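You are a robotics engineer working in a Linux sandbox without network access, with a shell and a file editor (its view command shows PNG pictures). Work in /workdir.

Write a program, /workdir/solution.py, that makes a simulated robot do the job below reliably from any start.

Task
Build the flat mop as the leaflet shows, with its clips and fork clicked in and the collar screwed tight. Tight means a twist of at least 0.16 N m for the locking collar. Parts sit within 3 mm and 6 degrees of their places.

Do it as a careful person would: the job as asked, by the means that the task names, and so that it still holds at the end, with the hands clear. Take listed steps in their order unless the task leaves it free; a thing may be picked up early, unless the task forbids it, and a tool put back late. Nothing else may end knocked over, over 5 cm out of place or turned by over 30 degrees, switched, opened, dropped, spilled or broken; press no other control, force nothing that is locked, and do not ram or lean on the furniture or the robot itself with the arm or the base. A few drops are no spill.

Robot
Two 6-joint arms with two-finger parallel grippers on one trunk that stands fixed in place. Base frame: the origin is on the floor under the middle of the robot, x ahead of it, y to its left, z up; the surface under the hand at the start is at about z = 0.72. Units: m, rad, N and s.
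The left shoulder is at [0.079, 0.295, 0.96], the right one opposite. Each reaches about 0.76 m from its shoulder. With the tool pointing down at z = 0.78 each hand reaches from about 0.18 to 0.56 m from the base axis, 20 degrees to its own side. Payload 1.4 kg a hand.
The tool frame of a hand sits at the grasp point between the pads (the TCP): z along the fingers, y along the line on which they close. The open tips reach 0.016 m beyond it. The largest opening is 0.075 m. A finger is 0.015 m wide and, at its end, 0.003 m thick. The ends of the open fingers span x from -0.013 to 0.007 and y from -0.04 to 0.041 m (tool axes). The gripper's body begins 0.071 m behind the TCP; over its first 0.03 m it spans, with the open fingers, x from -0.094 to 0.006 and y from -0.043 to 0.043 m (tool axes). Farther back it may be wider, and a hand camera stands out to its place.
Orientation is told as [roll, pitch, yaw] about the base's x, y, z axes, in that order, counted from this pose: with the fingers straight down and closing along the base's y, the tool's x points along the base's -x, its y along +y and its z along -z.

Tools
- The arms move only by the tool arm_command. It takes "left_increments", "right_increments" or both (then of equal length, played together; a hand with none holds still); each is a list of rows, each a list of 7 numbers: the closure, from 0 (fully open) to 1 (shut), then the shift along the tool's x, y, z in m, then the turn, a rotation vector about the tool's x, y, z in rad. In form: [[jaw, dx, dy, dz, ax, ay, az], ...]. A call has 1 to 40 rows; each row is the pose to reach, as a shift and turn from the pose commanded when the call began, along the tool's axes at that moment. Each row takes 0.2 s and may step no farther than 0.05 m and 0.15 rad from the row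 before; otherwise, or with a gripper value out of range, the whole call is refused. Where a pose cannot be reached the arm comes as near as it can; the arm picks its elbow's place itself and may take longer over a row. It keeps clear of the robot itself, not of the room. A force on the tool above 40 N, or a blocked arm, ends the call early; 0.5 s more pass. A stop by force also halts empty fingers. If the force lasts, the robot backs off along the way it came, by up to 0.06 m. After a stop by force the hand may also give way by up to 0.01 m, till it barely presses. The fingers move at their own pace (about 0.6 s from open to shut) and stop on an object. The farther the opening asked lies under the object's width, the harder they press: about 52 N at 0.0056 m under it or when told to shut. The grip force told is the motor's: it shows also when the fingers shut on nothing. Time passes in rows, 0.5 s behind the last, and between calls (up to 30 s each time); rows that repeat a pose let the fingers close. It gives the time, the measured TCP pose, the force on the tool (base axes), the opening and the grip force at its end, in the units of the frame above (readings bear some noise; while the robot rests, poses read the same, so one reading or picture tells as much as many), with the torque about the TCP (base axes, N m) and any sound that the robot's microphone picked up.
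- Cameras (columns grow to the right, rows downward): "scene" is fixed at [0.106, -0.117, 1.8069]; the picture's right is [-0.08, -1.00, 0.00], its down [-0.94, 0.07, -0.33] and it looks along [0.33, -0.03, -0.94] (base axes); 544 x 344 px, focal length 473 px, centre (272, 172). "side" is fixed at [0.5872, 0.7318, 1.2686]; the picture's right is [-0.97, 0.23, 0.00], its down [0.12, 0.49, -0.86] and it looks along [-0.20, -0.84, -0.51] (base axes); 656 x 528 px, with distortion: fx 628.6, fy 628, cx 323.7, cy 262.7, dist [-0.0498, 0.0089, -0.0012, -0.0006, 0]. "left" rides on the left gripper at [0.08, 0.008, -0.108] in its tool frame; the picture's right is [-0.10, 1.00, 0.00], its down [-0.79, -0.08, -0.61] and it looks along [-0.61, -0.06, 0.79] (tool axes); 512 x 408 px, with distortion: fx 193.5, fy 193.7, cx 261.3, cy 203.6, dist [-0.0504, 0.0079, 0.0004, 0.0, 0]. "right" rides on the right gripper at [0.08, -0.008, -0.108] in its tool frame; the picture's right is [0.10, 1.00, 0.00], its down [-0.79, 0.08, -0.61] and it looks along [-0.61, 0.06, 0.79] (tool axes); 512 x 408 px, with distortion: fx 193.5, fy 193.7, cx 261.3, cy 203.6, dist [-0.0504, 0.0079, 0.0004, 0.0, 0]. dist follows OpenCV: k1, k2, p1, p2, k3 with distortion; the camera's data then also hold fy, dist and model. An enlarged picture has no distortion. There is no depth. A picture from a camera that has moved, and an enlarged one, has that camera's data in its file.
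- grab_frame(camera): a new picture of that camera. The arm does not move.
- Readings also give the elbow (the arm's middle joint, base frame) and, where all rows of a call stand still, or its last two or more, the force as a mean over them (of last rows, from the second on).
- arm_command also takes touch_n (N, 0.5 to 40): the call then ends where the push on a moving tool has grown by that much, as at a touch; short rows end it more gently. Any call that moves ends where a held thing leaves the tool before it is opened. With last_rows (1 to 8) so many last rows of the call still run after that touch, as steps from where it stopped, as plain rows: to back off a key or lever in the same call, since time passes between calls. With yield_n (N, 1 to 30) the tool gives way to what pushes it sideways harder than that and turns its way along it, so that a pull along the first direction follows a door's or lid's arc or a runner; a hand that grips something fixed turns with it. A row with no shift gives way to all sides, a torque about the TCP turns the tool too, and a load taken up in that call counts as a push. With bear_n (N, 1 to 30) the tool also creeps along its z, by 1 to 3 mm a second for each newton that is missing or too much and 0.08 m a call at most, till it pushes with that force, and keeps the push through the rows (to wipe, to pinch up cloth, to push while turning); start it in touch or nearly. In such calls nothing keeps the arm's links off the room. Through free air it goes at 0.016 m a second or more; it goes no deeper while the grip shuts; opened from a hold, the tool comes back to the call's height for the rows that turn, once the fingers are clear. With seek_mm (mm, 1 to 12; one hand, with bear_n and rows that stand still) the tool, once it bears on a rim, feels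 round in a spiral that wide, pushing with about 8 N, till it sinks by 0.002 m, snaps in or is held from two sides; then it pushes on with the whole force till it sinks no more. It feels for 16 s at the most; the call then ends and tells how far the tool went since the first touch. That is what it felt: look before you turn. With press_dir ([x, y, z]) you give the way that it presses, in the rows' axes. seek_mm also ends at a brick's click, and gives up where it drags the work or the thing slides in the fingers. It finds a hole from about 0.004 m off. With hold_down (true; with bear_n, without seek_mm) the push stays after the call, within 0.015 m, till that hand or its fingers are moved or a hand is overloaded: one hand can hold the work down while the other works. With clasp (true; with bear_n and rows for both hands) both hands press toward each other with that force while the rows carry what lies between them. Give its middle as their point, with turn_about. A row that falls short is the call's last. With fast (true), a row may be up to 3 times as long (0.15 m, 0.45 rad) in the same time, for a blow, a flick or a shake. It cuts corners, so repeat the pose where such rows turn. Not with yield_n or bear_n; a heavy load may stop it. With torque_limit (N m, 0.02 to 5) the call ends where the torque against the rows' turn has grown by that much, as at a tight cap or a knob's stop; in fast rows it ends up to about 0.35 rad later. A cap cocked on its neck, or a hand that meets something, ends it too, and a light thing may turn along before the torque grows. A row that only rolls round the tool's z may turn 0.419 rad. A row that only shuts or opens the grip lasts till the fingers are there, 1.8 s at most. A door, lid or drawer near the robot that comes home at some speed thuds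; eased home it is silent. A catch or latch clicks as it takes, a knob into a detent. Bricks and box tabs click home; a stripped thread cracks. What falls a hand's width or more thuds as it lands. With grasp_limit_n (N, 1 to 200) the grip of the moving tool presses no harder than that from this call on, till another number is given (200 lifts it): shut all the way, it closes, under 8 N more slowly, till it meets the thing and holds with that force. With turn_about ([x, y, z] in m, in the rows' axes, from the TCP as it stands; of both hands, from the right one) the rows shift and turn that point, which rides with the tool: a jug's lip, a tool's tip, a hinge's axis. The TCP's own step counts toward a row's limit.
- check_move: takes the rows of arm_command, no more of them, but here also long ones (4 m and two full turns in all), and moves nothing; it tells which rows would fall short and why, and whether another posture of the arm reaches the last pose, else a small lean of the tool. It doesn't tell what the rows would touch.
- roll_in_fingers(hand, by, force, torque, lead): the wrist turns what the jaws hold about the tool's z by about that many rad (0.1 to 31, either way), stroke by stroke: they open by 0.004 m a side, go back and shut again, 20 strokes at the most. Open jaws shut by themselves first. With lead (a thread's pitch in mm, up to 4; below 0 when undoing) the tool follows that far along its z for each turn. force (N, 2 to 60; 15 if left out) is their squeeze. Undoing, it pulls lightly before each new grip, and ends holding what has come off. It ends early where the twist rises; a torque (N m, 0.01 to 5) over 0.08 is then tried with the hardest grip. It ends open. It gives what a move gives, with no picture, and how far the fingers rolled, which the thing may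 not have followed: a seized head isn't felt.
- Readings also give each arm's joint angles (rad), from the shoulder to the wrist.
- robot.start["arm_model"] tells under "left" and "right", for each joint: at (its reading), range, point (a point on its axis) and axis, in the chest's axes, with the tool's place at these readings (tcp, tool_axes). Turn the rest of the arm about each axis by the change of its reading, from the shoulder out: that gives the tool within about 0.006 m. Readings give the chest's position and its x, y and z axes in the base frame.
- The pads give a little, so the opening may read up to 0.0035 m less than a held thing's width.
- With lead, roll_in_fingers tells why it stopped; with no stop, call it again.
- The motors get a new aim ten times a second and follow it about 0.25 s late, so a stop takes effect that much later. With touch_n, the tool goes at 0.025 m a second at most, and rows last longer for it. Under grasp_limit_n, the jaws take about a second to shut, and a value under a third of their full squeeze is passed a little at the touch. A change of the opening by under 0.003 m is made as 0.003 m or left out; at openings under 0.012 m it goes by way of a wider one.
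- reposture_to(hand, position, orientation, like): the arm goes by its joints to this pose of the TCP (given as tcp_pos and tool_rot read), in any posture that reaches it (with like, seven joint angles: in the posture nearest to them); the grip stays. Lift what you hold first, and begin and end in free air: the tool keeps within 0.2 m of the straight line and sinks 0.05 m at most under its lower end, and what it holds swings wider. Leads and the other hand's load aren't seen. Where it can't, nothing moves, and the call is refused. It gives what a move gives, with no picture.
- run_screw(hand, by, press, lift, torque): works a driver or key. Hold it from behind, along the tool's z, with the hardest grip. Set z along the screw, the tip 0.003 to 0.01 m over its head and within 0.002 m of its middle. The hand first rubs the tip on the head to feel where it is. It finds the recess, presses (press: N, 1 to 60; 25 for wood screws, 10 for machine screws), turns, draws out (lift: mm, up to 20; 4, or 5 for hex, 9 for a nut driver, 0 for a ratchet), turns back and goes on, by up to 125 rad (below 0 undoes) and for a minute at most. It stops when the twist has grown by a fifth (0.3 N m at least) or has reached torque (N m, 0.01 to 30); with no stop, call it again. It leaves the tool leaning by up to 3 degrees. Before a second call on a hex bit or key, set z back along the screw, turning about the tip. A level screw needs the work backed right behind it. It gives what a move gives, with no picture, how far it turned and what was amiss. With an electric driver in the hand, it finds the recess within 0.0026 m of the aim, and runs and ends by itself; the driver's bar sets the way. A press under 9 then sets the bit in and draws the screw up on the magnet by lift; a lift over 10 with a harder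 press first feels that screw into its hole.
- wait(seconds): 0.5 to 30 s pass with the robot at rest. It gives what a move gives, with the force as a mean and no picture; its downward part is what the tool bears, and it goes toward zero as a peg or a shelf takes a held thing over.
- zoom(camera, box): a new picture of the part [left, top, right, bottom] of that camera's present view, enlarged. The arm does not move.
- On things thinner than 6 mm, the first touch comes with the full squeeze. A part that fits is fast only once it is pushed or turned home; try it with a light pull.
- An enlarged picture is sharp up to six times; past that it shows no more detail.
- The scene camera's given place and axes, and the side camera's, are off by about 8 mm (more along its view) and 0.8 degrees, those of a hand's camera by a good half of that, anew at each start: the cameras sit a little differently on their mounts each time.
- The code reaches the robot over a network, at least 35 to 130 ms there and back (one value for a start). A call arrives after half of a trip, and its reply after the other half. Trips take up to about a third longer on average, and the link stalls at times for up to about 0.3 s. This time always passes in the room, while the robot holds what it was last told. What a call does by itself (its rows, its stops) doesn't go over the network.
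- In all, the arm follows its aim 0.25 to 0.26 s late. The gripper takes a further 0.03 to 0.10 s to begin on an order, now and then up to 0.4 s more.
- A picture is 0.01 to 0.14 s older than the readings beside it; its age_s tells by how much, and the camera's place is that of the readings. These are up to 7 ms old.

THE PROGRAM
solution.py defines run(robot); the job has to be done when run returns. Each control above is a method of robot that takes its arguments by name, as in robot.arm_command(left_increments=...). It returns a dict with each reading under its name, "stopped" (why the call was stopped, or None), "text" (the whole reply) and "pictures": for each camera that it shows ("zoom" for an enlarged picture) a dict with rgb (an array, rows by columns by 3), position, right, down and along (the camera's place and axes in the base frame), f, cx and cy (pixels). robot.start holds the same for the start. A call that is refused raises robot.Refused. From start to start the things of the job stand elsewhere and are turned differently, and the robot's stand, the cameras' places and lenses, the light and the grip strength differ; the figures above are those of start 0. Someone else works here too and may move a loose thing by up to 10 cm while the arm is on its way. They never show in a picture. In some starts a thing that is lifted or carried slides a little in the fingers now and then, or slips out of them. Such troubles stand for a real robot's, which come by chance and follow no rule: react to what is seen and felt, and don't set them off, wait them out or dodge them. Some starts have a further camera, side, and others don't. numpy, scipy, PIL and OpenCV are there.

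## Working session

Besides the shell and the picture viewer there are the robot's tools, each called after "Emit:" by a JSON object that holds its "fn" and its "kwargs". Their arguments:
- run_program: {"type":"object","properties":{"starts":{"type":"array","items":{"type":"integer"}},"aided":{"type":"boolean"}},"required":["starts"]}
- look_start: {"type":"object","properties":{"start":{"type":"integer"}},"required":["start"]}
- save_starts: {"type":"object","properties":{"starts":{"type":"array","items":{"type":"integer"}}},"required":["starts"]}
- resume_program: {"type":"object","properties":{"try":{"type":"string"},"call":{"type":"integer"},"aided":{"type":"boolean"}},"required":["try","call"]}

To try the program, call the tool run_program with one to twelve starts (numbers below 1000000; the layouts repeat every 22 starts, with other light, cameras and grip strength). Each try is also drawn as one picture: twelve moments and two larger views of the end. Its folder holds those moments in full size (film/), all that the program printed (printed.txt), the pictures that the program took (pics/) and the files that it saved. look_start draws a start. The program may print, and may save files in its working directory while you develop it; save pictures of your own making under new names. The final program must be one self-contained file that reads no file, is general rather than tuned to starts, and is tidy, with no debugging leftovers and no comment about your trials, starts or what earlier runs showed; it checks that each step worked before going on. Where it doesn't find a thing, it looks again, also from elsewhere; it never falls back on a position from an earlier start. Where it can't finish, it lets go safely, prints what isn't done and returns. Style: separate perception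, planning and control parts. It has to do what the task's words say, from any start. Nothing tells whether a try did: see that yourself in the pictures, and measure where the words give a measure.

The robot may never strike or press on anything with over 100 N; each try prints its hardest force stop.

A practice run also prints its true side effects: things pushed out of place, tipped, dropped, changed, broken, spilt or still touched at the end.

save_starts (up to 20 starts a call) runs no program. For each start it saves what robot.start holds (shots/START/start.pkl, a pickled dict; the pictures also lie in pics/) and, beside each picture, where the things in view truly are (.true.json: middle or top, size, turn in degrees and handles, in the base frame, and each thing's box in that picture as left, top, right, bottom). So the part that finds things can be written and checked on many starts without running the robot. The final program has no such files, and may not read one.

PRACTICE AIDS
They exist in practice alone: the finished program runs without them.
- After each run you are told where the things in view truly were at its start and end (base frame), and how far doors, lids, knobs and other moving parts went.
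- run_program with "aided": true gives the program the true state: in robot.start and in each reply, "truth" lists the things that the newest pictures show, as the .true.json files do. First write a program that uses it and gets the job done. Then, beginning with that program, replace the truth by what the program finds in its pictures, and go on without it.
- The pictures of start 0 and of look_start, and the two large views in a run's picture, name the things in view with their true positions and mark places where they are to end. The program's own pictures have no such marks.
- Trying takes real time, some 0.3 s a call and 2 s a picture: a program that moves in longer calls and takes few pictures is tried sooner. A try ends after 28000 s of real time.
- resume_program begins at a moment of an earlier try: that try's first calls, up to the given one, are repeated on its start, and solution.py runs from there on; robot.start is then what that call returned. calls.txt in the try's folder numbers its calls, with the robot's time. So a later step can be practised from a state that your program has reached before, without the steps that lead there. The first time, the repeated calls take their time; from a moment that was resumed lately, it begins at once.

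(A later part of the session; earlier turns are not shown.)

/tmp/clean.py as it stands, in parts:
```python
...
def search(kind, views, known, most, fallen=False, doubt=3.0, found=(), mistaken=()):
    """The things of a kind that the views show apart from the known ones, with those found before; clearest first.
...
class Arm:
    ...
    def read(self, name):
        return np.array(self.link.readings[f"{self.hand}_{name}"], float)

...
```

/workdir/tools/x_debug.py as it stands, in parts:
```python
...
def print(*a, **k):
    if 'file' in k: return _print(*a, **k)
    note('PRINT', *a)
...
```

View /workdir/view/a.png

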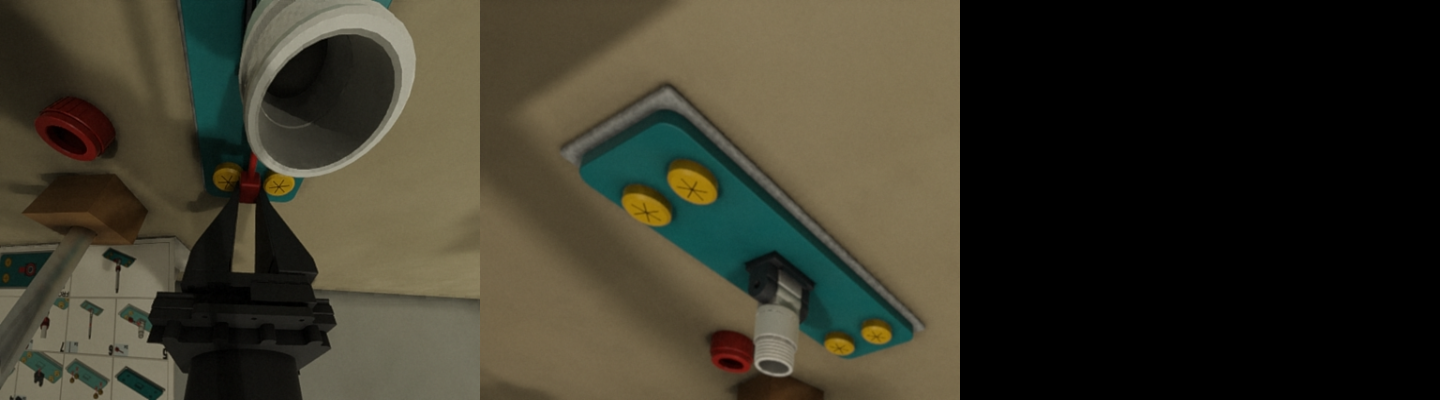

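```bash
cd /workdir && cat src/j_fitter.py
```

```text
# =============================================================================
# Control: fitting the parts
# =============================================================================

SNAPPING = CLIP, FORK
HOPS = [mm((0, 0), (1.4, 0), (-1.4, 0)), mm((0, 0), (2.8, 0), (-2.8, 0), (0, 1.3), (0, -1.3)),
        mm((1.4, 1.3), (-1.4, -1.3), (1.4, -1.3), (-1.4, 1.3))]
PIN_HOPS = [[hop] for hop in mm((0, 0), (1.7, 0), (-1.7, 0), (0, 1.2), (0, -1.2), (3.2, 0), (-3.2, 0), (0, 0))]
PIN_LEANS = [axis * 2.3 * DEG for axis in (0 * Z, Z, -Z, -Y, Y)]
STRIDE, PIN_WEIGHT = 4 * MM, 2.0
COLLAR_HOPS = [mm((0, 0))] * 3


@dataclass
class Fitting:
    """A part that has been let go in its seat, and whether it has been found to be home."""
    step: Step
    seat: np.ndarray
    secured: bool = False


class Fitter(Worker):
    """Puts parts into their seats."""

    def __init__(self, robot):
        super().__init__(robot)
        self.last = None

    def lacking(self, step, seat):
        """How far the held part still has to go to a seat's pose, by the arm's readings."""
        return (seat - self.arms[self.load.hand].tool @ self.load.pose)[:3, 3] @ seat[:3, :3] @ step.way

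    def advance(self, step, seat, depth, pace=0.003):
        """Moves the held part along its way till it should have entered that deep; gives how deep it has."""
        arm, way = self.arms[self.load.hand], seat[:3, :3] @ step.way
        arm.slide(shift((self.lacking(step, seat) - step.depth + depth) * way) @ arm.tool, pace)
        return step.depth - self.lacking(step, seat)

    def line_up(self, step, visit, tolerance=0.55 * MM):
        """Brings the held part by sight to just before its seat; gives the seat's pose and the approach."""
        arm, before = self.arms[visit.hand], shift(-(step.depth + HOVER) * step.way)
        seat = step.kind.twin_near(self.world.plate @ visit.station.seat, visit.pose)
        tip = step.way * (step.kind.hull.corners @ step.way).max()
        way = seat[:3, :3] @ step.way
        target = shift(-6 * MM * way) @ seat @ before @ inv(self.load.pose)
        self.go(arm.hand, shift(-0.008 * way) @ target)
        approach, planned = Approach(arm, target, way), self.load
        for attempt in range(5):
            approach.settle(target, 0.45 * MM if attempt else np.inf, apply(self.load.pose, tip))
            close_up = self.check_load(also=[apply(seat @ before, tip) + 0.012 * way])
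            plate = sight_plate(self.cameras, self.world, arm.hand, 0 if attempt else 0.01, [close_up], self.load)
            part = arm.tool @ self.load.pose
            seat = step.kind.twin_near(plate @ visit.station.seat, part)
            target = seat @ before @ inv(self.load.pose)
            miss = apply(inv(seat @ before) @ part, tip) - tip
            aside, lean = np.linalg.norm(np.cross(miss, step.way)), np.linalg.norm(gap(part, seat)[3:])
            note("line", attempt, miss * 1000, gap(part, seat)[3:] / DEG)
            home = step.kind.twin_near(self.world.plate @ visit.station.seat, part) @ inv(self.load.pose)
            self.check_room(planned, home)
            if aside < tolerance * (1 + attempt / 4) and lean < 1.5 * DEG and abs(miss @ step.way) < 2 * MM:
                break
        return seat, approach

    def line_up_collar(self, step, visit):
        """Brings the collar over the tube, whose top it would hide from there and is so seen from beside it."""
        arm, before = self.arms[visit.hand], shift((step.depth + HOVER) * Z)
        top = apply(self.world.plate @ TUBE_SEAT, TUBE_LENGTH * Z)
        look = beside(self.space(arm.hand), visit.pose @ before @ inv(self.load.pose), self.load, top)
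        self.go(arm.hand, shift(0.01 * Z) @ look)
        approach, planned = Approach(arm, look, -Z), self.load
        approach.settle(look)
        view = self.check_load(also=[top - 0.04 * Z, *around(top, 0.015)])
        plate = self.world.plate
        with suppress(Trouble):
            plate = sight_plate(self.cameras, self.world, arm.hand, 0.01, (), self.load)
        view.camera = self.cameras.pose(arm.hand)
        tube = sight_tube(view, plate @ TUBE_SEAT, Thing(COLLAR, arm.tool @ self.load.pose).solids)
        seat = COLLAR.twin_near(tube @ inv(TUBE_SEAT) @ COLLAR_SEAT, visit.pose)
        target = seat @ before @ inv(self.load.pose)
        self.check_room(planned, seat @ inv(self.load.pose))
        arm.slide(shift(0.008 * Z) @ target)
        approach.settle(target, 0.5 * MM)
        return seat, approach

    def probe(self, step, seat, depth=12 * MM):
        """Tries the held part in the opening that it stands before; gives the seat's pose if it goes in that deep."""
        arm, entered = self.arms[self.load.hand], self.advance(step, seat, depth)
        note("IN", step.kind.name, "entered", entered * 1000, "of", depth * 1000, arm.push)
        if entered < depth - 5 * MM:
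            arm.exert(4 * seat[:3, :3] @ step.way, apply(arm.tool, PADS))
            entered = step.depth - self.lacking(step, seat)
            note("  nudged", entered * 1000, arm.push)
        return seat if entered > depth - 6.5 * MM else None

    def centre_collar(self, seat, tolerance):
        """Moves the collar aside till the tube's knob, seen through it, is in its middle."""
        arm, height = self.arms[self.load.hand], apply(seat @ inv(COLLAR_SEAT) @ TUBE_SEAT, TUBE_LENGTH * Z)[2]
        for _ in range(4):
            view = self.check_load()
            lip = apply(arm.tool @ self.load.pose, COLLAR_LIP * Z)
            knob = sight_knob(view, np.r_[lip[:2], height])
            note("  knob", None if knob is None else (knob - lip) * 1000)
            if knob is None or np.linalg.norm((knob - lip)[:2]) < tolerance:
                return
            arm.slide(shift((knob - lip) * (1, 1, 0)) @ arm.tool)

    def probe_collar(self, step, seat):
        """Lowers the collar over the knob and then over the tube's shoulder, on which its lip may land."""
        for depth in mm(14, 28):
            if self.probe(step, seat, depth) is None:
                return None
            self.centre_collar(seat, 1.2 * MM)
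        for _ in range(4):
            self.advance(step, seat, 37 * MM)
            self.centre_collar(seat, 0.6 * MM)
            if self.probe(step, seat, 53 * MM) is not None:
                return seat
            self.arms[self.load.hand].relax()
        return None

    def feed(self, arm, plate, home, way, weight=0.0):
        """Moves the tool along a way to a pose, both in the plate's frame; gives the plate's pose and the way left.

        The tool bears down with a weight, and its push grows while it lags. The light plate gives way to a little
        more, so each stride is checked by sight. In the first one, the joints' play looks like such a slide.
        """
        force, plates, lefts = weight / 2, [plate], [np.inf, (home - inv(plate) @ arm.tool)[:3, 3] @ way]
        while lefts[-1] > 0 and force < 3 + weight and np.linalg.norm(gap(plates[0], plate)[:3]) < 0.012:
            ahead, before = plate[:3, :3] @ way, arm.tool
            arm.exert(force * ahead - weight * Z, apply(before, PADS), plate @ shift((STRIDE - lefts[-1]) * way) @ home)
            self.world.calibration.loosen_plate(3 * MM)
            with suppress(Trouble):
                plate = sight_plate(self.cameras, self.world, arm.hand, 0.012, (), self.load)
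            plates.append(plate)
            lefts.append((home - inv(plate) @ arm.tool)[:3, 3] @ way)
            note("FEED", force, "left", lefts[-1] * 1000, "slid", gap(plates[0], plate)[:3] @ ahead * 1000, arm.push @ plate[:3, :3], gap(home, inv(plate) @ arm.tool)[[1, 2, 4, 5]] * (1000, 1000, 1 / DEG, 1 / DEG))
            force = max(force + 1 - gap(before, arm.tool)[:3] @ ahead / STRIDE, 0)
            dragged = len(plates) > 3 and gap(plates[-3], plate)[:3] @ ahead > 0.7 * STRIDE
            if lefts[-3] - lefts[-1] < STRIDE / 2 and (dragged or force > 2 * weight or lefts[-1] < STRIDE):
                break
        return plate, lefts[-1]

    def probe_pin(self, step, seat):
        """Feeds the pin through the holes, leaning it anew where it misses the far one or sticks, or else out again.

        Gives the seat if it stays in. Once past the first rim it bears down: if it lifts the plate, it takes it along.
        """
        arm = self.arms[self.load.hand]
        on_plate = min(step.seats, key=lambda T: np.linalg.norm(gap(self.world.plate @ T, seat)))
        way, home = on_plate[:3, :3] @ step.way, shift(self.lacking(step, seat) * step.way) @ inv(seat) @ arm.tool
        outside = shift(-(step.depth + HOVER) * way) @ on_plate @ home
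        plate, left = self.feed(arm, seat @ inv(on_plate), shift((HOVER + 5 * MM) * way) @ outside, way)
        if left > 3 * MM:
            return None
        for lean in PIN_LEANS:
            leaning = on_plate @ turn(lean)
            plate, left = self.feed(arm, plate, leaning @ home, leaning[:3, :3] @ step.way, PIN_WEIGHT)
            if left < 4 * MM:
                return plate @ on_plate
            arm.relax()
            note("lean after", lean / DEG)
            leaving = left > 15 * MM or lean is PIN_LEANS[-1]
            back = outside if leaving else shift(-(left + 6 * MM) * way) @ on_plate @ home
            plate, left = self.feed(arm, plate, back, -way, PIN_WEIGHT)
            if leaving and left < HOVER + 3 * MM:
                return None
        return plate @ on_plate

    def enter(self, step, visit):
        """Feels for the opening: a part that lands on the rim is lifted and tried a little aside. Gives the seat."""
        arm = self.arms[visit.hand]
        probe = {PIN: self.probe_pin, COLLAR: self.probe_collar}.get(step.kind, self.probe)
        for hops in {PIN: PIN_HOPS, COLLAR: COLLAR_HOPS}.get(step.kind, HOPS):
            seat, approach = (self.line_up_collar if step.kind is COLLAR else self.line_up)(step, visit)
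            start = arm.tool
            across = start[:3, 1] * np.copysign(1, start[:3, 1] @ seat[:3, 1])
            sideways = np.c_[unit(np.cross(across, approach.way)), across]
            for hop in hops:
                if hop.any():
                    note("hop", hop * 1000)
                    approach.settle(shift(sideways @ hop) @ start, 0.5 * MM)
                with arm.way_back():
                    entered = probe(step, seat)
                if entered is not None:
                    return entered
                arm.relax()
                arm.slide(shift(-0.004 * approach.way) @ start, 0.004)
            self.world.calibration.loosen_plate(2 * MM)
        raise Trouble(f"the {step.kind.name} does not go in")

    def lower_socket(self, step, seat):
        """Lowers the socket to the fork's floor, past the low walls on which it may land."""
        arm = self.arms[self.load.hand]
        start, lacks = arm.tool, []
        for aside in mm(0, 2.5, -2.5, 4.5, -4.5, 0):
            if lacks:
                arm.slide(shift(aside * seat[:3, 1]) @ start, 0.003)
            self.advance(step, seat, step.depth + 2 * MM)
            arm.exert(-5 * Z, apply(arm.tool, PADS))
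            lacks.append(self.lacking(step, seat))
            note("LACK", aside * 1000, lacks[-1] * 1000, arm.push)
            arm.relax()
            if lacks[-1] < max(2.3 * MM, lacks[0] - 3.5 * MM):
                break

    def bear(self, arm, point, forces):
        """Presses down harder and harder till there is a click."""
        for force in forces:
            if self.link.latched or not arm.exert(-force * Z, apply(arm.tool, point)):
                break
            note("PRESS", force, apply(arm.tool, point) * 1000, arm.push, self.link.latched)
        arm.relax()

    def press(self, step, seat, short=0.0):
        """Pushes on a part that lies that far short of its seat, with the fingertips or by a pinch; gives the hand."""
        visit = plan_press(self.world, step, seat)
        arm, on_plate = self.arms[visit.hand], inv(self.world.plate) @ visit.tool
        way = visit.pose[:3, :3] @ step.way
        self.park(other_hand(arm.hand))
        arm.open_to(visit.grasp.width)
        self.go(arm.hand, shift(0.025 * Z - (short + 0.015) * way) @ visit.tool)
        approach = Approach(arm, visit.tool, way)
        approach.settle(shift(0.012 * Z - (short + 0.013) * way) @ visit.tool)
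        plate = sight_plate(self.cameras, self.world, arm.hand, 0.01)
        approach.settle(shift(-(short + 0.012) * way) @ plate @ on_plate, 1 * MM)
        with arm.way_back(visit.grasp.width):
            if step is LEVELLING:
                arm.slide(shift(2 * MM * way) @ plate @ on_plate, 0.002)
                arm.exert(2 * way, apply(arm.tool, FINGER_REACH * Z))
                arm.relax()
            elif step.kind is PIN:
                self.feed(arm, plate, shift(2 * MM * way @ plate[:3, :3]) @ on_plate, way @ plate[:3, :3])
                arm.relax()
            else:
                arm.slide(shift(4 * MM * way) @ plate @ on_plate, 0.003)
                arm.open_to(0 if step.kind is SOCKET else visit.grasp.width)
                self.bear(arm, FINGER_REACH * Z, (8, 16, 22, 28, 34))
                arm.open_to(visit.grasp.width)
        arm.slide(shift(-0.025 * way) @ arm.tool, 0.008)
        return arm.hand

    def push_in(self, step, seat):
        """Takes the held part from the opening to the end of its way."""
        arm, way = self.arms[self.load.hand], seat[:3, :3] @ step.way
        if step.kind is SOCKET:
            return self.lower_socket(step, seat)
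        if step.kind is not PIN and self.lacking(step, seat) > 2 * MM:
            self.advance(step, seat, *((step.depth - 0.02, 0.005) if step.kind is COLLAR else (step.depth + 2 * MM,)))
        note("LACK", self.lacking(step, seat) * 1000, arm.push)
        if step.kind in SNAPPING:
            return self.bear(arm, PADS, (9, 14, 18, 22))
        arm.exert((2 if step.kind is PIN else 5) * way, apply(arm.tool, PADS))
        note("LACK", self.lacking(step, seat) * 1000, arm.push, self.link.latched)
        arm.relax()

    def insert(self, step, visit):
        """Takes the held part to its seat, pushes it in and lets it go."""
        arm = self.arms[visit.hand]
        if step.kind in SNAPPING:
            self.link.latched = False
        seat = self.enter(step, visit)
        try:
            self.push_in(step, seat)
        except Trouble as trouble:
            print(f"While the {step.kind.name} went in, {trouble}.")
            arm.relax()
        self.world.built.append((step.kind, visit.station.seat))
        self.last = Fitting(step, visit.station.seat)
        self.let_go()

    def inspect(self, step, seat, hand=None, looks=3):
        """A fitted part's pose in its seat's frame, as a hand sees it from where it is or from elsewhere; or None."""
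        world = self.world
        middle = apply(world.plate @ seat, step.kind.middle)
        across = (world.plate @ seat)[:3, :3] @ step.way * (step.kind is PIN)
        for left in reversed(range(looks)):
            if not hand or abs(unit(middle - self.cameras.pose(hand)[:3, 3]) @ across) > ACROSS:
                hand = self.look_at(middle, (0.16, 0.2, 0.25, 0.3, 0.36, 0.45), across=across)
            world.calibration.loosen_plate(3 * MM)
            try:
                plate = sight_plate(self.cameras, world, hand, 0.02)
            except Trouble:
                if not left:
                    raise
                hand = None
                continue
            view = self.cameras.look(hand, around(apply(plate @ seat, step.kind.hull.corners), 0.012))
            others = [Thing(kind, plate @ at) for kind, at in [(PLATE, np.eye(4))] + world.built if at is not seat]
            blockers = [solid for thing in others + world.loose + [world.stand] for solid in thing.solids]
            fit = sight_seated(view, step, plate @ seat, blockers)
            _seated(view, step, plate @ seat, fit, blockers)
            if fit.score > 0.35:
                return inv(plate @ seat) @ fit.pose
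            hand = None
        return None

    def secure(self, hand=None):
        """Sees to it that the part fitted last is home. One that can't be got there counts as loose again."""
        fitting = self.last
        step, seat = fitting.step, fitting.seat
        for attempt in range(4):
            clicked = step.kind in SNAPPING and self.link.latched
            off = self.inspect(step, seat, hand, 1 if clicked else 3)
            short = np.inf if off is None else -off[:3, 3] @ step.way
            needs_push = 1.8 * MM < short < 12 * MM if step.kind is PIN else step.kind in SNAPPING and not clicked
            if off is None or attempt == 3 or not needs_push:
                break
            hand = self.press(step, seat, max(short, 0))
        no_socket = step.kind is PIN and self.inspect(STEP_OF[SOCKET], SOCKET_SEAT, hand) is None
        fitting.secured = not no_socket and (clicked or short < step.slack)
        if fitting.secured:
            print(f"The {step.kind.name} has clicked in." if clicked else f"The {step.kind.name} is on.")
            return self.refasten() if step.kind in (SOCKET, PIN, TUBE) else None
        self.unfit(step, off)
        if step.kind is PIN and off is not None:
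            self.draw_pin(fitting)
        if no_socket:
            self.unfit(STEP_OF[SOCKET], None)
            raise Trouble("the socket has fallen out of the fork")
        if off is None or step.kind is PIN:
            raise Trouble(f"the {step.kind.name} is not in its seat")

    def draw_pin(self, fitting):
        """Grips a pin that has not gone home, levels it and draws it out. If that fails, it counts as fitted again."""
        world, step, seat, pin = self.world, fitting.step, fitting.seat, self.world.loose[-1]
        try:
            if not any(self.grip(plan_pick(world, step, pin), pin) for _ in range(2)):
                raise Trouble("the pin does not stay where it is")
            arm = self.arms[self.load.hand]
            plate = sight_plate(self.cameras, world, arm.hand, 0.012, [self.check_load()], self.load)
            off = inv(plate @ seat) @ arm.tool @ self.load.pose
            level = turn(X * rotvec(off[:3, :3])) @ inv(self.load.pose)
            arm.slide(plate @ seat @ shift(X * off[:3, 3]) @ level, 0.002)
            outside = seat @ shift(-(step.depth + 0.01) * X) @ level
            _, left = self.feed(arm, plate, outside, -seat[:3, 0], PIN_WEIGHT)
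            arm.relax()
            if left > 7 * MM:
                raise Trouble("the pin sticks in the fork")
        except Trouble:
            world.built.append((PIN, seat))
            self.last = fitting
            if self.load:
                self.let_go()
            raise

    def dress_pin(self):
        """Pushes the pin home if it has crept out, and presses on its head till that turns no further."""
        step, hand, before = STEP_OF[PIN], None, np.inf
        seat = next(at for kind, at in self.world.built if kind is PIN)
        for attempt in range(8):
            off = self.inspect(step, seat, hand)
            if off is None:
                raise Trouble("the pin is not in its seat")
            short, roll = -off[0, 3], wrap(rotvec(off[:3, :3])[0], np.pi / 2)
            if short > 1.3 * MM:
                hand, before = self.press(step, seat, short), np.inf
            elif abs(roll) > 8 * DEG or abs(roll - before) > (1 + attempt) * 1.1 * DEG:
                hand, before = self.press(LEVELLING, seat, 3 * MM), roll
            else:
                return
        raise Trouble("the pin does not stay square in its seat")

    def unfit(self, step, off):
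        """Counts the part fitted last as loose again; off is its pose in its seat's frame, if that is known."""
        self.last, T = None, self.world.plate @ self.world.built.pop()[1]
        if off is not None:
            out = -(step.depth + off[:3, 3] @ step.way + 0.01) * (T @ off)[:3, :3] @ step.way
            self.world.loose.append(Thing(step.kind, T @ off, out=out))

    def refasten(self):
        """If the fork has been heard to come loose, presses it back in through the socket."""
        for _ in range(2):
            if not self.link.latched:
                self.press(STEP_OF[SOCKET], SOCKET_SEAT)
```

```bash
cd /workdir && cat src/g_transfer.py
```

```text
# =============================================================================
# Planning: how a part gets to its seat
# =============================================================================

HOVER, STAND_OFF = mm(4, 60)
REGRASP_COST = 2.5
BLIND_SIGHTS = {CLIP: (70 * DEG, 78 * DEG), PIN: (58 * DEG, 72 * DEG)}
END_ON_SIGHT = 55 * DEG, 80 * DEG
HAND_OUTLINE = hand_cloud(0.03)[ConvexHull(hand_cloud(0.03)).vertices]


@dataclass(eq=False)
class Station:
    """A pose in which a part lies or may be put, the shift that frees it from there, and what a visit costs extra."""
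    pose: np.ndarray
    out: np.ndarray
    seat: np.ndarray = None
    final: bool = False
    cost: float = 0.0


@dataclass
class Visit:
    """A hand at a station, with the part's pose there and the grasp on it."""
    hand: str
    station: Station
    pose: np.ndarray
    grasp: Grasp

    @property
    def tool(self):
        return self.pose @ self.grasp.tool


def seat_stations(world, step):
    return [Station(world.plate @ seat, -(step.depth + HOVER) * (world.plate @ seat)[:3, :3] @ step.way, seat, True)
            for seat in world.free_seats(step)]


def free_spots(world, radius, most, without=None):
    """Bare places on the table with that much room around them, spread out, the roomiest first."""
    room = cv2.distanceTransform(world.bare.astype(np.uint8), cv2.DIST_L2, 3)[::5, ::5].ravel() * CELL
    places = GRID[::5, ::5].reshape(-1, 2)
    keep = (room > radius) & (np.abs(places[:, 0] - 0.45) < 0.19) & (np.abs(places[:, 1]) < 0.5)
    places = np.c_[places[keep], np.full(keep.sum(), TABLE_Z + 0.01)]
    apart = np.min([solid.distance(places) for solid in world.obstacles(without)], axis=0)
    spots = []
    for k in np.argsort(-np.minimum(apart, 0.07) + 0.1 * np.abs(places[:, 0] - 0.42) + 0.03 * np.abs(places[:, 1])):
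        if apart[k] > radius + 0.012 and all(np.linalg.norm(places[k] - spot) > 0.07 for spot in spots):
            spots.append(places[k])
    return spots[:most]


def relay_stations(world, kind, without=None, fallen=False):
    """Where a part can be put down to be taken anew; one that has fallen may have to be laid on its side."""
    spots = free_spots(world, 0.012 + min(kind.radius / 2, 0.025), 14, without)
    places = list(itertools.product(spots, kind.rests[:2 if kind is FORK else 1]))
    if fallen:
        places += itertools.product(spots[:5], kind.rests[2:])
    poses = [shift((*spot[:2], 0)) @ turn(Z * yaw) @ rest for spot, rest in places
             for yaw in np.arange(0, max(kind.period if rest[2, 2] > 0.99 else 6.28, 0.1), 30 * DEG)]
    if kind is TUBE:
        solids = world.obstacles(without) + FURNITURE[:1]
        poses = [T for T in poses if all(solid.distance(apply(T, kind.cloud)).min() > 0.02 for solid in solids)]
    if kind is COLLAR:
        poses.append(world.stand.pose @ shift(STAND_HEIGHT * Z))
    return [Station(T, 0.02 * Z, cost=5.0 * (kind is TUBE)) for T in poses]


class Transfer:
    """Finds the cheapest chain of grasps over stations to a seat. Collisions are checked only where it matters."""

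    def __init__(self, kind, stations, spaces, grasps):
        self.stations, self.spaces, self.grasps = stations, spaces, grasps
        self.parts = np.array([station.pose for station in stations])[:, None] @ kind.twins
        self.holds = np.array([grasp.tool for grasp in grasps])
        self.final = np.array([station.final for station in stations])
        self.outs = np.array([station.out for station in stations])
        self.cost = np.full((len(spaces), *self.parts.shape[:2], len(grasps)), np.inf)
        self.checked = np.zeros(self.cost.shape, bool)
        heights = (np.einsum("vi,gij->vgj", part[:, 2], self.holds) for part in self.parts)
        index = np.nonzero([(z[..., 2] < 0.2) & ((z[..., :3] @ HAND_OUTLINE.T).min(-1) + z[..., 3] > TABLE_Z)
                            for z in heights])
        tools = self.parts[index[:2]] @ self.holds[index[2]]
        tilt, sight = np.arccos(np.clip(-tools[:, 2, 2], -1, 1)), np.arccos(-tools[:, 2, :3] @ unit(PADS - CAMERA))
        awkward = (tilt**2 + 0.6 * ramp(sight, 50 * DEG, 90 * DEG)) * (1 + self.final[index[0]])
        if kind in BLIND_SIGHTS:
            awkward += 4 * self.final[index[0]] * ramp(sight, *BLIND_SIGHTS[kind])
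        if kind in (SOCKET, TUBE):
            awkward += 4 * (self.parts[index[0], 0, 2, 2] < 0.7) * ramp(sight, *END_ON_SIGHT)
        awkward += np.array([grasp.cost for grasp in grasps])[index[2]] / 2
        awkward += np.array([station.cost for station in stations])[index[0]]
        for cost, space in zip(self.cost, spaces):
            cost[index] = awkward + space.strain(self.ways(tools, self.outs[index[0]])).max(axis=1) * 0.6

    @staticmethod
    def ways(tools, outs):
        """For tool poses at stations (n, 4, 4): these, and the ends of the ways with the part and without it."""
        poses = np.repeat(tools[:, None], 3, axis=1)
        poses[:, 1, :3, 3] += outs
        poses[:, 2, :3, 3] -= STAND_OFF * tools[:, :3, 2]
        return poses

    def check(self, h, s, g, rank):
        """Adds the collisions to the costs of a hand's most promising visits at a station, among grasps like g."""
        width, space = self.grasps[g].width, self.spaces[h]
        unlike = np.array([grasp.width != width for grasp in self.grasps])
        rank = np.where(self.checked[h, s] | unlike, np.inf, self.cost[h, s] + rank)
        rank[:, g] -= 0.3
        order = np.argsort(rank, axis=None)[:8]
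        v, g = np.unravel_index(order[np.isfinite(rank.ravel()[order])], rank.shape)
        there, shut, opened = self.ways(self.parts[s, v] @ self.holds[g], self.outs[s]).swapaxes(0, 1)
        clear = np.minimum(space.clearance_at(np.linspace(there, shut, 3), width),
                           space.clearance_at(np.linspace(there, opened, 3), width + FINGER_GAP)).min(axis=0)
        self.cost[h, s, v, g] += np.where(clear > 0.5 * MM, ramp(clear, 5 * MM, 0), np.inf)
        self.checked[h, s, v, g] = True

    def cheapest_chain(self, starts, held):
        """The visits (hand, station, grasp, what each grasp costs at its other end) by the present costs; or None."""
        visits = self.cost.min(axis=2)
        value = np.where(self.final, 0, np.inf)
        for _ in range(4):
            carried = (visits + value[:, None]).min(axis=1)
            value = np.where(self.final, 0, REGRASP_COST + (visits + carried[:, None]).min(axis=(0, 2)))
        carried = (visits + value[:, None]).min(axis=1)
        chain, s, grip = [], value[:starts].argmin(), held
        if not np.isfinite(carried[held] if held else value[s]):
            return None
        while not chain or not self.final[s]:
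            if grip is None:
                grip = np.unravel_index((visits[:, s] + carried).argmin(), carried.shape)
                chain.append((grip[0], s, grip[1], carried[grip[0]]))
            (h, g), grip = grip, None
            taken = visits[h, s] if chain else np.where(np.arange(len(self.grasps)) == g, 0, np.inf)
            s = (visits[h, :, g] + value).argmin()
            chain.append((h, s, g, taken))
        return chain

    def twin(self, h, s, g):
        """The index of the part's best turn for a hand, a station and a grasp."""
        return self.cost[h, s, :, g].argmin()

    def solve(self, starts=1, held=None):
        """The visits from taking the part at one of the first stations, or from holding it as (hand, grasp)."""
        for _ in range(400):
            chain = self.cheapest_chain(starts, held)
            if chain is None:
                break
            unchecked = [(h, s, g, rank) for h, s, g, rank in chain if not self.checked[h, s, self.twin(h, s, g), g]]
            if not unchecked:
                return [Visit(self.spaces[h].hand, self.stations[s], self.parts[s, self.twin(h, s, g)], self.grasps[g])
                        for h, s, g, _ in chain]
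            for entry in unchecked:
                self.check(*entry)
        raise Trouble("no way to the seat was found")


def spaces_for(world, without=None):
    return [Space(hand, world.calibration, world.obstacles(without), parked(other_hand(hand))) for hand in HANDS]


def goals(world, step, kind, T, without=None):
    """The stations for a part that has the pose T. Without a step, any place where it stands as usual will do."""
    relays = relay_stations(world, kind, without, fallen=T[2, 2] < (-0.3 if kind is FORK else 0.7))
    if step:
        return seat_stations(world, step) + relays
    return [replace(station, final=abs(station.pose[2, 2] - kind.rests[0][2, 2]) < 0.1) for station in relays]


def plan_pick(world, step, thing):
    """The visit that takes a loose part on its way to a step's seat, or aside.

    Where there is no other way, the fingers come crooked to a part with flat sides, which turns as they close.
    """
    kind, starts = thing.kind, [Station(thing.pose, thing.out)]
    if kind in (FORK, PIN) and thing.hull.low[2] < TABLE_Z + 4 * MM:
        pivot = apply(thing.pose @ kind.grasps[0].tool, PADS)
        starts += [Station(turn(Z * a * DEG, pivot) @ thing.pose, thing.out, cost=2 + abs(a) / 10)
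                   for a in (-33, -22, -11, 11, 22, 33)]
    stations = starts + goals(world, step, kind, thing.pose, thing if step else None)
    return Transfer(kind, stations, spaces_for(world, thing), kind.grasps).solve(len(starts))[0]


def plan_place(world, step, load):
    """The visit that puts a held part into a step's seat, or down on the way there, or aside.

    If there is no such way, the part is set down leaning, as little as will do.
    """
    for goal, lean in [(step, 0)] + [(None, a * DEG) for a in (0, 8, -8, 16, -16, 30, -30, 50, -50)]:
        grasps = [Grasp(inv(turn(Y * lean, PADS) @ load.pose), load.width)] + load.kind.grasps
        with suppress(Trouble):
            transfer = Transfer(load.kind, goals(world, goal, load.kind, load.lay), spaces_for(world), grasps)
            visit = transfer.solve(held=(HANDS.index(load.hand), 0))[0]
            T = visit.tool @ load.pose
            rise = np.subtract(*(apply(A, load.kind.hull.corners)[:, 2].min() for A in (visit.pose, T)))
            return Visit(load.hand, visit.station, shift(rise * Z) @ T, load.grasp)
    raise Trouble(f"there is no place for the {load.kind.name}")


def plan_clearing(world, step, thing):
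    """The loose neighbour that keeps the hands from a part."""
    others = [other for other in world.loose if other is not thing and other.kind is not TUBE]
    for other in sorted(others, key=lambda other: np.linalg.norm(other.middle - thing.middle))[:3]:
        cleared = copy(world)
        cleared.loose = [kept for kept in world.loose if kept is not other]
        with suppress(Trouble):
            plan_pick(cleared, step, thing)
            return other
    raise Trouble(f"no hand can take the {thing.kind.name}")


def plan_press(world, step, seat):
    """The visit in which fingertips push a part into its seat with the least give in the arm."""
    part, choices = world.plate @ seat, []
    way = part[:3, :3] @ step.way
    for space in spaces_for(world):
        for T in part @ step.kind.twins:
            tools = T @ np.array([press.tool for press in step.presses])
            strains = space.strain(tools) + space.strain(shift(-0.03 * way) @ tools)
            for press, tool, strain in zip(step.presses, tools, strains):
                if strain < np.inf:
                    lead = give(space.hand, inverse(space.hand, tool)[0], apply(tool, FINGER_REACH * Z), -20 * Z)
                    choices.append((10 * np.abs(lead).max() + 0.3 * strain, space, Visit(space.hand, None, T, press)))
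    for _, space, visit in sorted(choices, key=lambda choice: choice[0]):
        poses = np.array([shift(-back * way) @ visit.tool for back in mm(7, 30)])
        if space.clearance_at(poses, visit.grasp.width).min() > 4 * MM:
            return visit
    raise Trouble(f"no hand can push on the {step.kind.name}")


def plan_orbit(world, collar):
    """The hand and its poses, in the collar's frame, for the longest clockwise stroke round the tube."""
    yaws, best = np.arange(360, 0, -6) * DEG, (0, None, None)
    for space in spaces_for(world):
        for tilt in np.r_[-80:-40:5, 45:81:5] * DEG:
            R = spins(Z, yaws) @ rot(-Y * tilt) @ TOOL_DOWN
            local = transforms(R, COLLAR_GRIP * Z - R @ PADS)
            strain = space.strain(collar @ local)
            free = strain < 0.8
            if free.sum() > best[0]:
                poses = collar @ local[free]
                clear = np.minimum(space.clearance_at(poses, COLLAR_WIDTH + FINGER_GAP),
                                   space.clearance_at(poses @ shift(-0.04 * Z), COLLAR_WIDTH + FINGER_GAP))
                free[free] = clear > 6 * MM
                smooth = np.abs(np.diff(inverse(space.hand, collar @ local)[0], axis=0, append=0)).max(axis=1) < 0.3
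                smooth[-1] = True
                for start in np.flatnonzero(free):
                    count = np.argmin(np.r_[np.roll(free & np.roll(smooth, 1), -start)[:25], False])
                    if count > best[0]:
                        best = count, space.hand, np.roll(local, -start, axis=0)[:count]
    if best[0] < 4:
        raise Trouble("no hand can turn the collar")
    return best[1:]
```

```bash
cd /workdir && python - <<'E'
import glob,re
for d in sorted(glob.glob('runs/06[0-36]_*')):
    L=open(d+'/log.txt').read().split('\n')
    on=False; out=[]; last=None; plan=None; lead=None
    for l in L:
        if 'CHECKPOINT step 6' in l: on=True
        if 'CHECKPOINT step 7' in l: on=False
        if not on: continue
        m=re.search(r'plan (\S+) at',l)
        if m: plan=m.group(1)
        m=re.search(r'load (\S+) (\S+) n(\d+).*err \[(.*?)\]',l)
        if m: last=m
        if re.search(r'\] line \d',l): out.append(f'{plan}:n{last.group(3)}/{last.group(1)}')
        if ' hop ' in l: out.append('HOP')
        if 'lean after' in l: out.append('LEAN')
        if 'TROUBLE' in l: out.append('TROUBLE')
    print(d[5:], ' '.join(out)[:200])
E
grep -n "PIN = \|^PIN\b" -A22 src/c_models.py | head -70
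```

```text
060_start45 None:n70/0.95 None:n61/0.94
060_start46 None:n107/0.97 None:n107/0.94 None:n107/0.95
060_start47 None:n52/0.88 None:n28/0.90 None:n27/0.88 None:n43/0.83
060_start48 None:n111/0.95 None:n111/0.97 None:n111/0.95 None:n111/0.96 HOP None:n111/0.94 None:n111/0.97 HOP None:n111/0.94 None:n111/0.94 None:n111/0.97 None:n111/0.95 HOP None:n111/0.96 None:n111/0.95 HOP None
060_start49 None:n104/0.88 None:n72/0.96
060_start50 None:n79/0.91 None:n79/0.93
060_start51 None:n57/0.98 None:n50/0.95 None:n31/0.92
060_start52 None:n114/0.93 None:n95/0.98 None:n90/1.00
061_start53 None:n60/0.97 None:n47/0.91 None:n40/0.92 None:n36/0.91
061_start54 None:n87/0.86 None:n80/0.91 LEAN None:n85/0.91 None:n78/0.90 HOP LEAN None:n88/0.89 None:n77/0.94 None:n73/0.89 HOP None:n90/0.92 None:n76/0.92 HOP LEAN None:n85/0.91 None:n73/0.91 HOP LEAN None:n90/0
061_start55 None:n74/0.86 None:n74/0.86
061_start56 None:n86/0.89 None:n86/0.89 None:n86/0.89
061_start57 None:n105/0.97 None:n105/0.97
061_start58 None:n71/0.94 None:n71/0.94
061_start59 None:n103/0.93 None:n103/0.92
061_start60 None:n104/0.92 None:n75/0.97 None:n105/0.91 None:n74/0.95 HOP
061_start61 None:n107/0.92 None:n107/0.93 None:n107/0.89 None:n107/0.90 HOP None:n107/0.94 None:n107/0.95 HOP
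061_start62 None:n69/0.94 None:n69/0.91 None:n69/0.94 None:n69/0.91 HOP None:n69/0.93 None:n69/0.90 None:n74/0.92 HOP
061_start63 None:n100/0.95 None:n100/0.95 None:n98/0.96 None:n98/0.95 None:n98/0.95 HOP None:n98/0.96 None:n98/0.95 HOP
062_start66 None:n96/0.97 None:n96/0.97
062_start67 None:n43/0.95 None:n19/1.00 TROUBLE None:n80/0.98 None:n69/1.00 None:n65/0.99 None:n73/0.98 None:n63/0.99 HOP
062_start68 None:n106/0.98 None:n99/0.95
062_start69 None:n79/0.97 None:n67/0.94 None:n60/0.93
062_start70 None:n101/0.93 None:n101/0.93 None:n101/0.94 None:n101/0.93 None:n101/0.93 HOP
062_start71 None:n88/0.91 None:n65/0.93
062_start72 None:n68/0.94 None:n68/0.99
062_start73 None:n52/0.92 None:n30/0.92
062_start74 None:n106/0.94 None:n106/0.94
062_start75 None:n64/0.97 None:n46/0.96
063_start76 r3:n87/0.95 r3:n85/0.94 r3:n86/0.92 r3:n81/0.95 HOP r3:n96/0.93 r3:n81/0.96 HOP
063_start77 r25:n71/0.91 r25:n71/0.86 r25:n70/0.90 r25:n71/0.93 r25:n70/0.89 r25:n71/0.86 HOP r25:n70/0.91 r25:n70/0.88 HOP
063_start78 l-18:n90/0.90 l-18:n90/0.88 l-18:n90/0.89
063_start79 r0:n103/0.92 r0:n103/0.95
063_start80 r26:n65/0.97 r26:n64/0.98 r26:n65/0.97 r26:n64/0.97
063_start81 r0:n96/0.94 r0:n96/0.92
063_start82 r3:n90/0.95 r3:n70/0.93
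063_start83 l-3:n107/0.93 l-3:n107/0.93
063_start84 l25:n75/0.93 l25:n75/0.90 l25:n75/0.91 l25:n75/0.91 l25:n75/0.91 l25:n75/0.91 HOP l25:n75/0.91 l25:n75/0.89 HOP
063_start85 r0:n106/0.97 r0:n106/0.96 r0:n99/0.95 r0:n106/0.96
066_start92 r-3:n100/0.96 r-3:n100/0.95
066_start95 r14:n45/0.97 r14:n17/0.71 TROUBLE r14:n51/0.98 r14:n8/1.00 r14:n19/1.00
260:PIN = Kind("pin", pin_shape(), RED, 2 * np.pi, [UPRIGHT],
261-           [grasp for sign in (1, -1)
262-            for grasp in pinches((-14, 0, 2), sign * Y, 16) + pinches((-12, 0, 0), sign * X, 24, 4, 9)])
263-TUBE = Kind("tube", tube_shape(), DARK, 0, [ON_SIDE],
264-            pinches((0, 0, 100), Y, 22) + pinches((0, 0, 135), Y, 22, 0.3) + pinches((0, 0, 170), Y, 22, 0.6))
265-COLLAR = Kind("collar", collar_shape(), RED, 0, [UPRIGHT, UPSIDE_DOWN, ON_SIDE], pinches((0, 0, 11), Y, 39))
266-
267-
268-def thumbs(point, way, yaws, width=0, hinge=Y):
269-    """Poses of the tool whose fingertips, that far apart, push a point of a part along a way (mm and degrees).
270-
271-    The tool tilts about one of its axes, which stays level.
272-    """
273-    tilts = spins(hinge, np.arange(-50, 51, 5) * DEG)
274-    R = (spins(Z, np.array(yaws) * DEG)[:, None] @ TOOL_DOWN @ tilts).reshape(-1, 3, 3)
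275-    tips = mm(*itertools.product((-5.5, 5.5), (-3, 3), (0,)), *itertools.product((-12, 5.5), (-4, 4), (-8,)))
276-    places = mm(*point) - np.outer((way @ R @ tips.T).max(axis=1), way) - R @ (FINGER_REACH * Z)
277-    return [Grasp(T, width * MM) for T in transforms(R, places)]
278-
279-
280-@dataclass
281-class Step:
282-    """A step of the leaflet: the part's seats in the plate's frame, the way in (in its own axes) and how deep.
```

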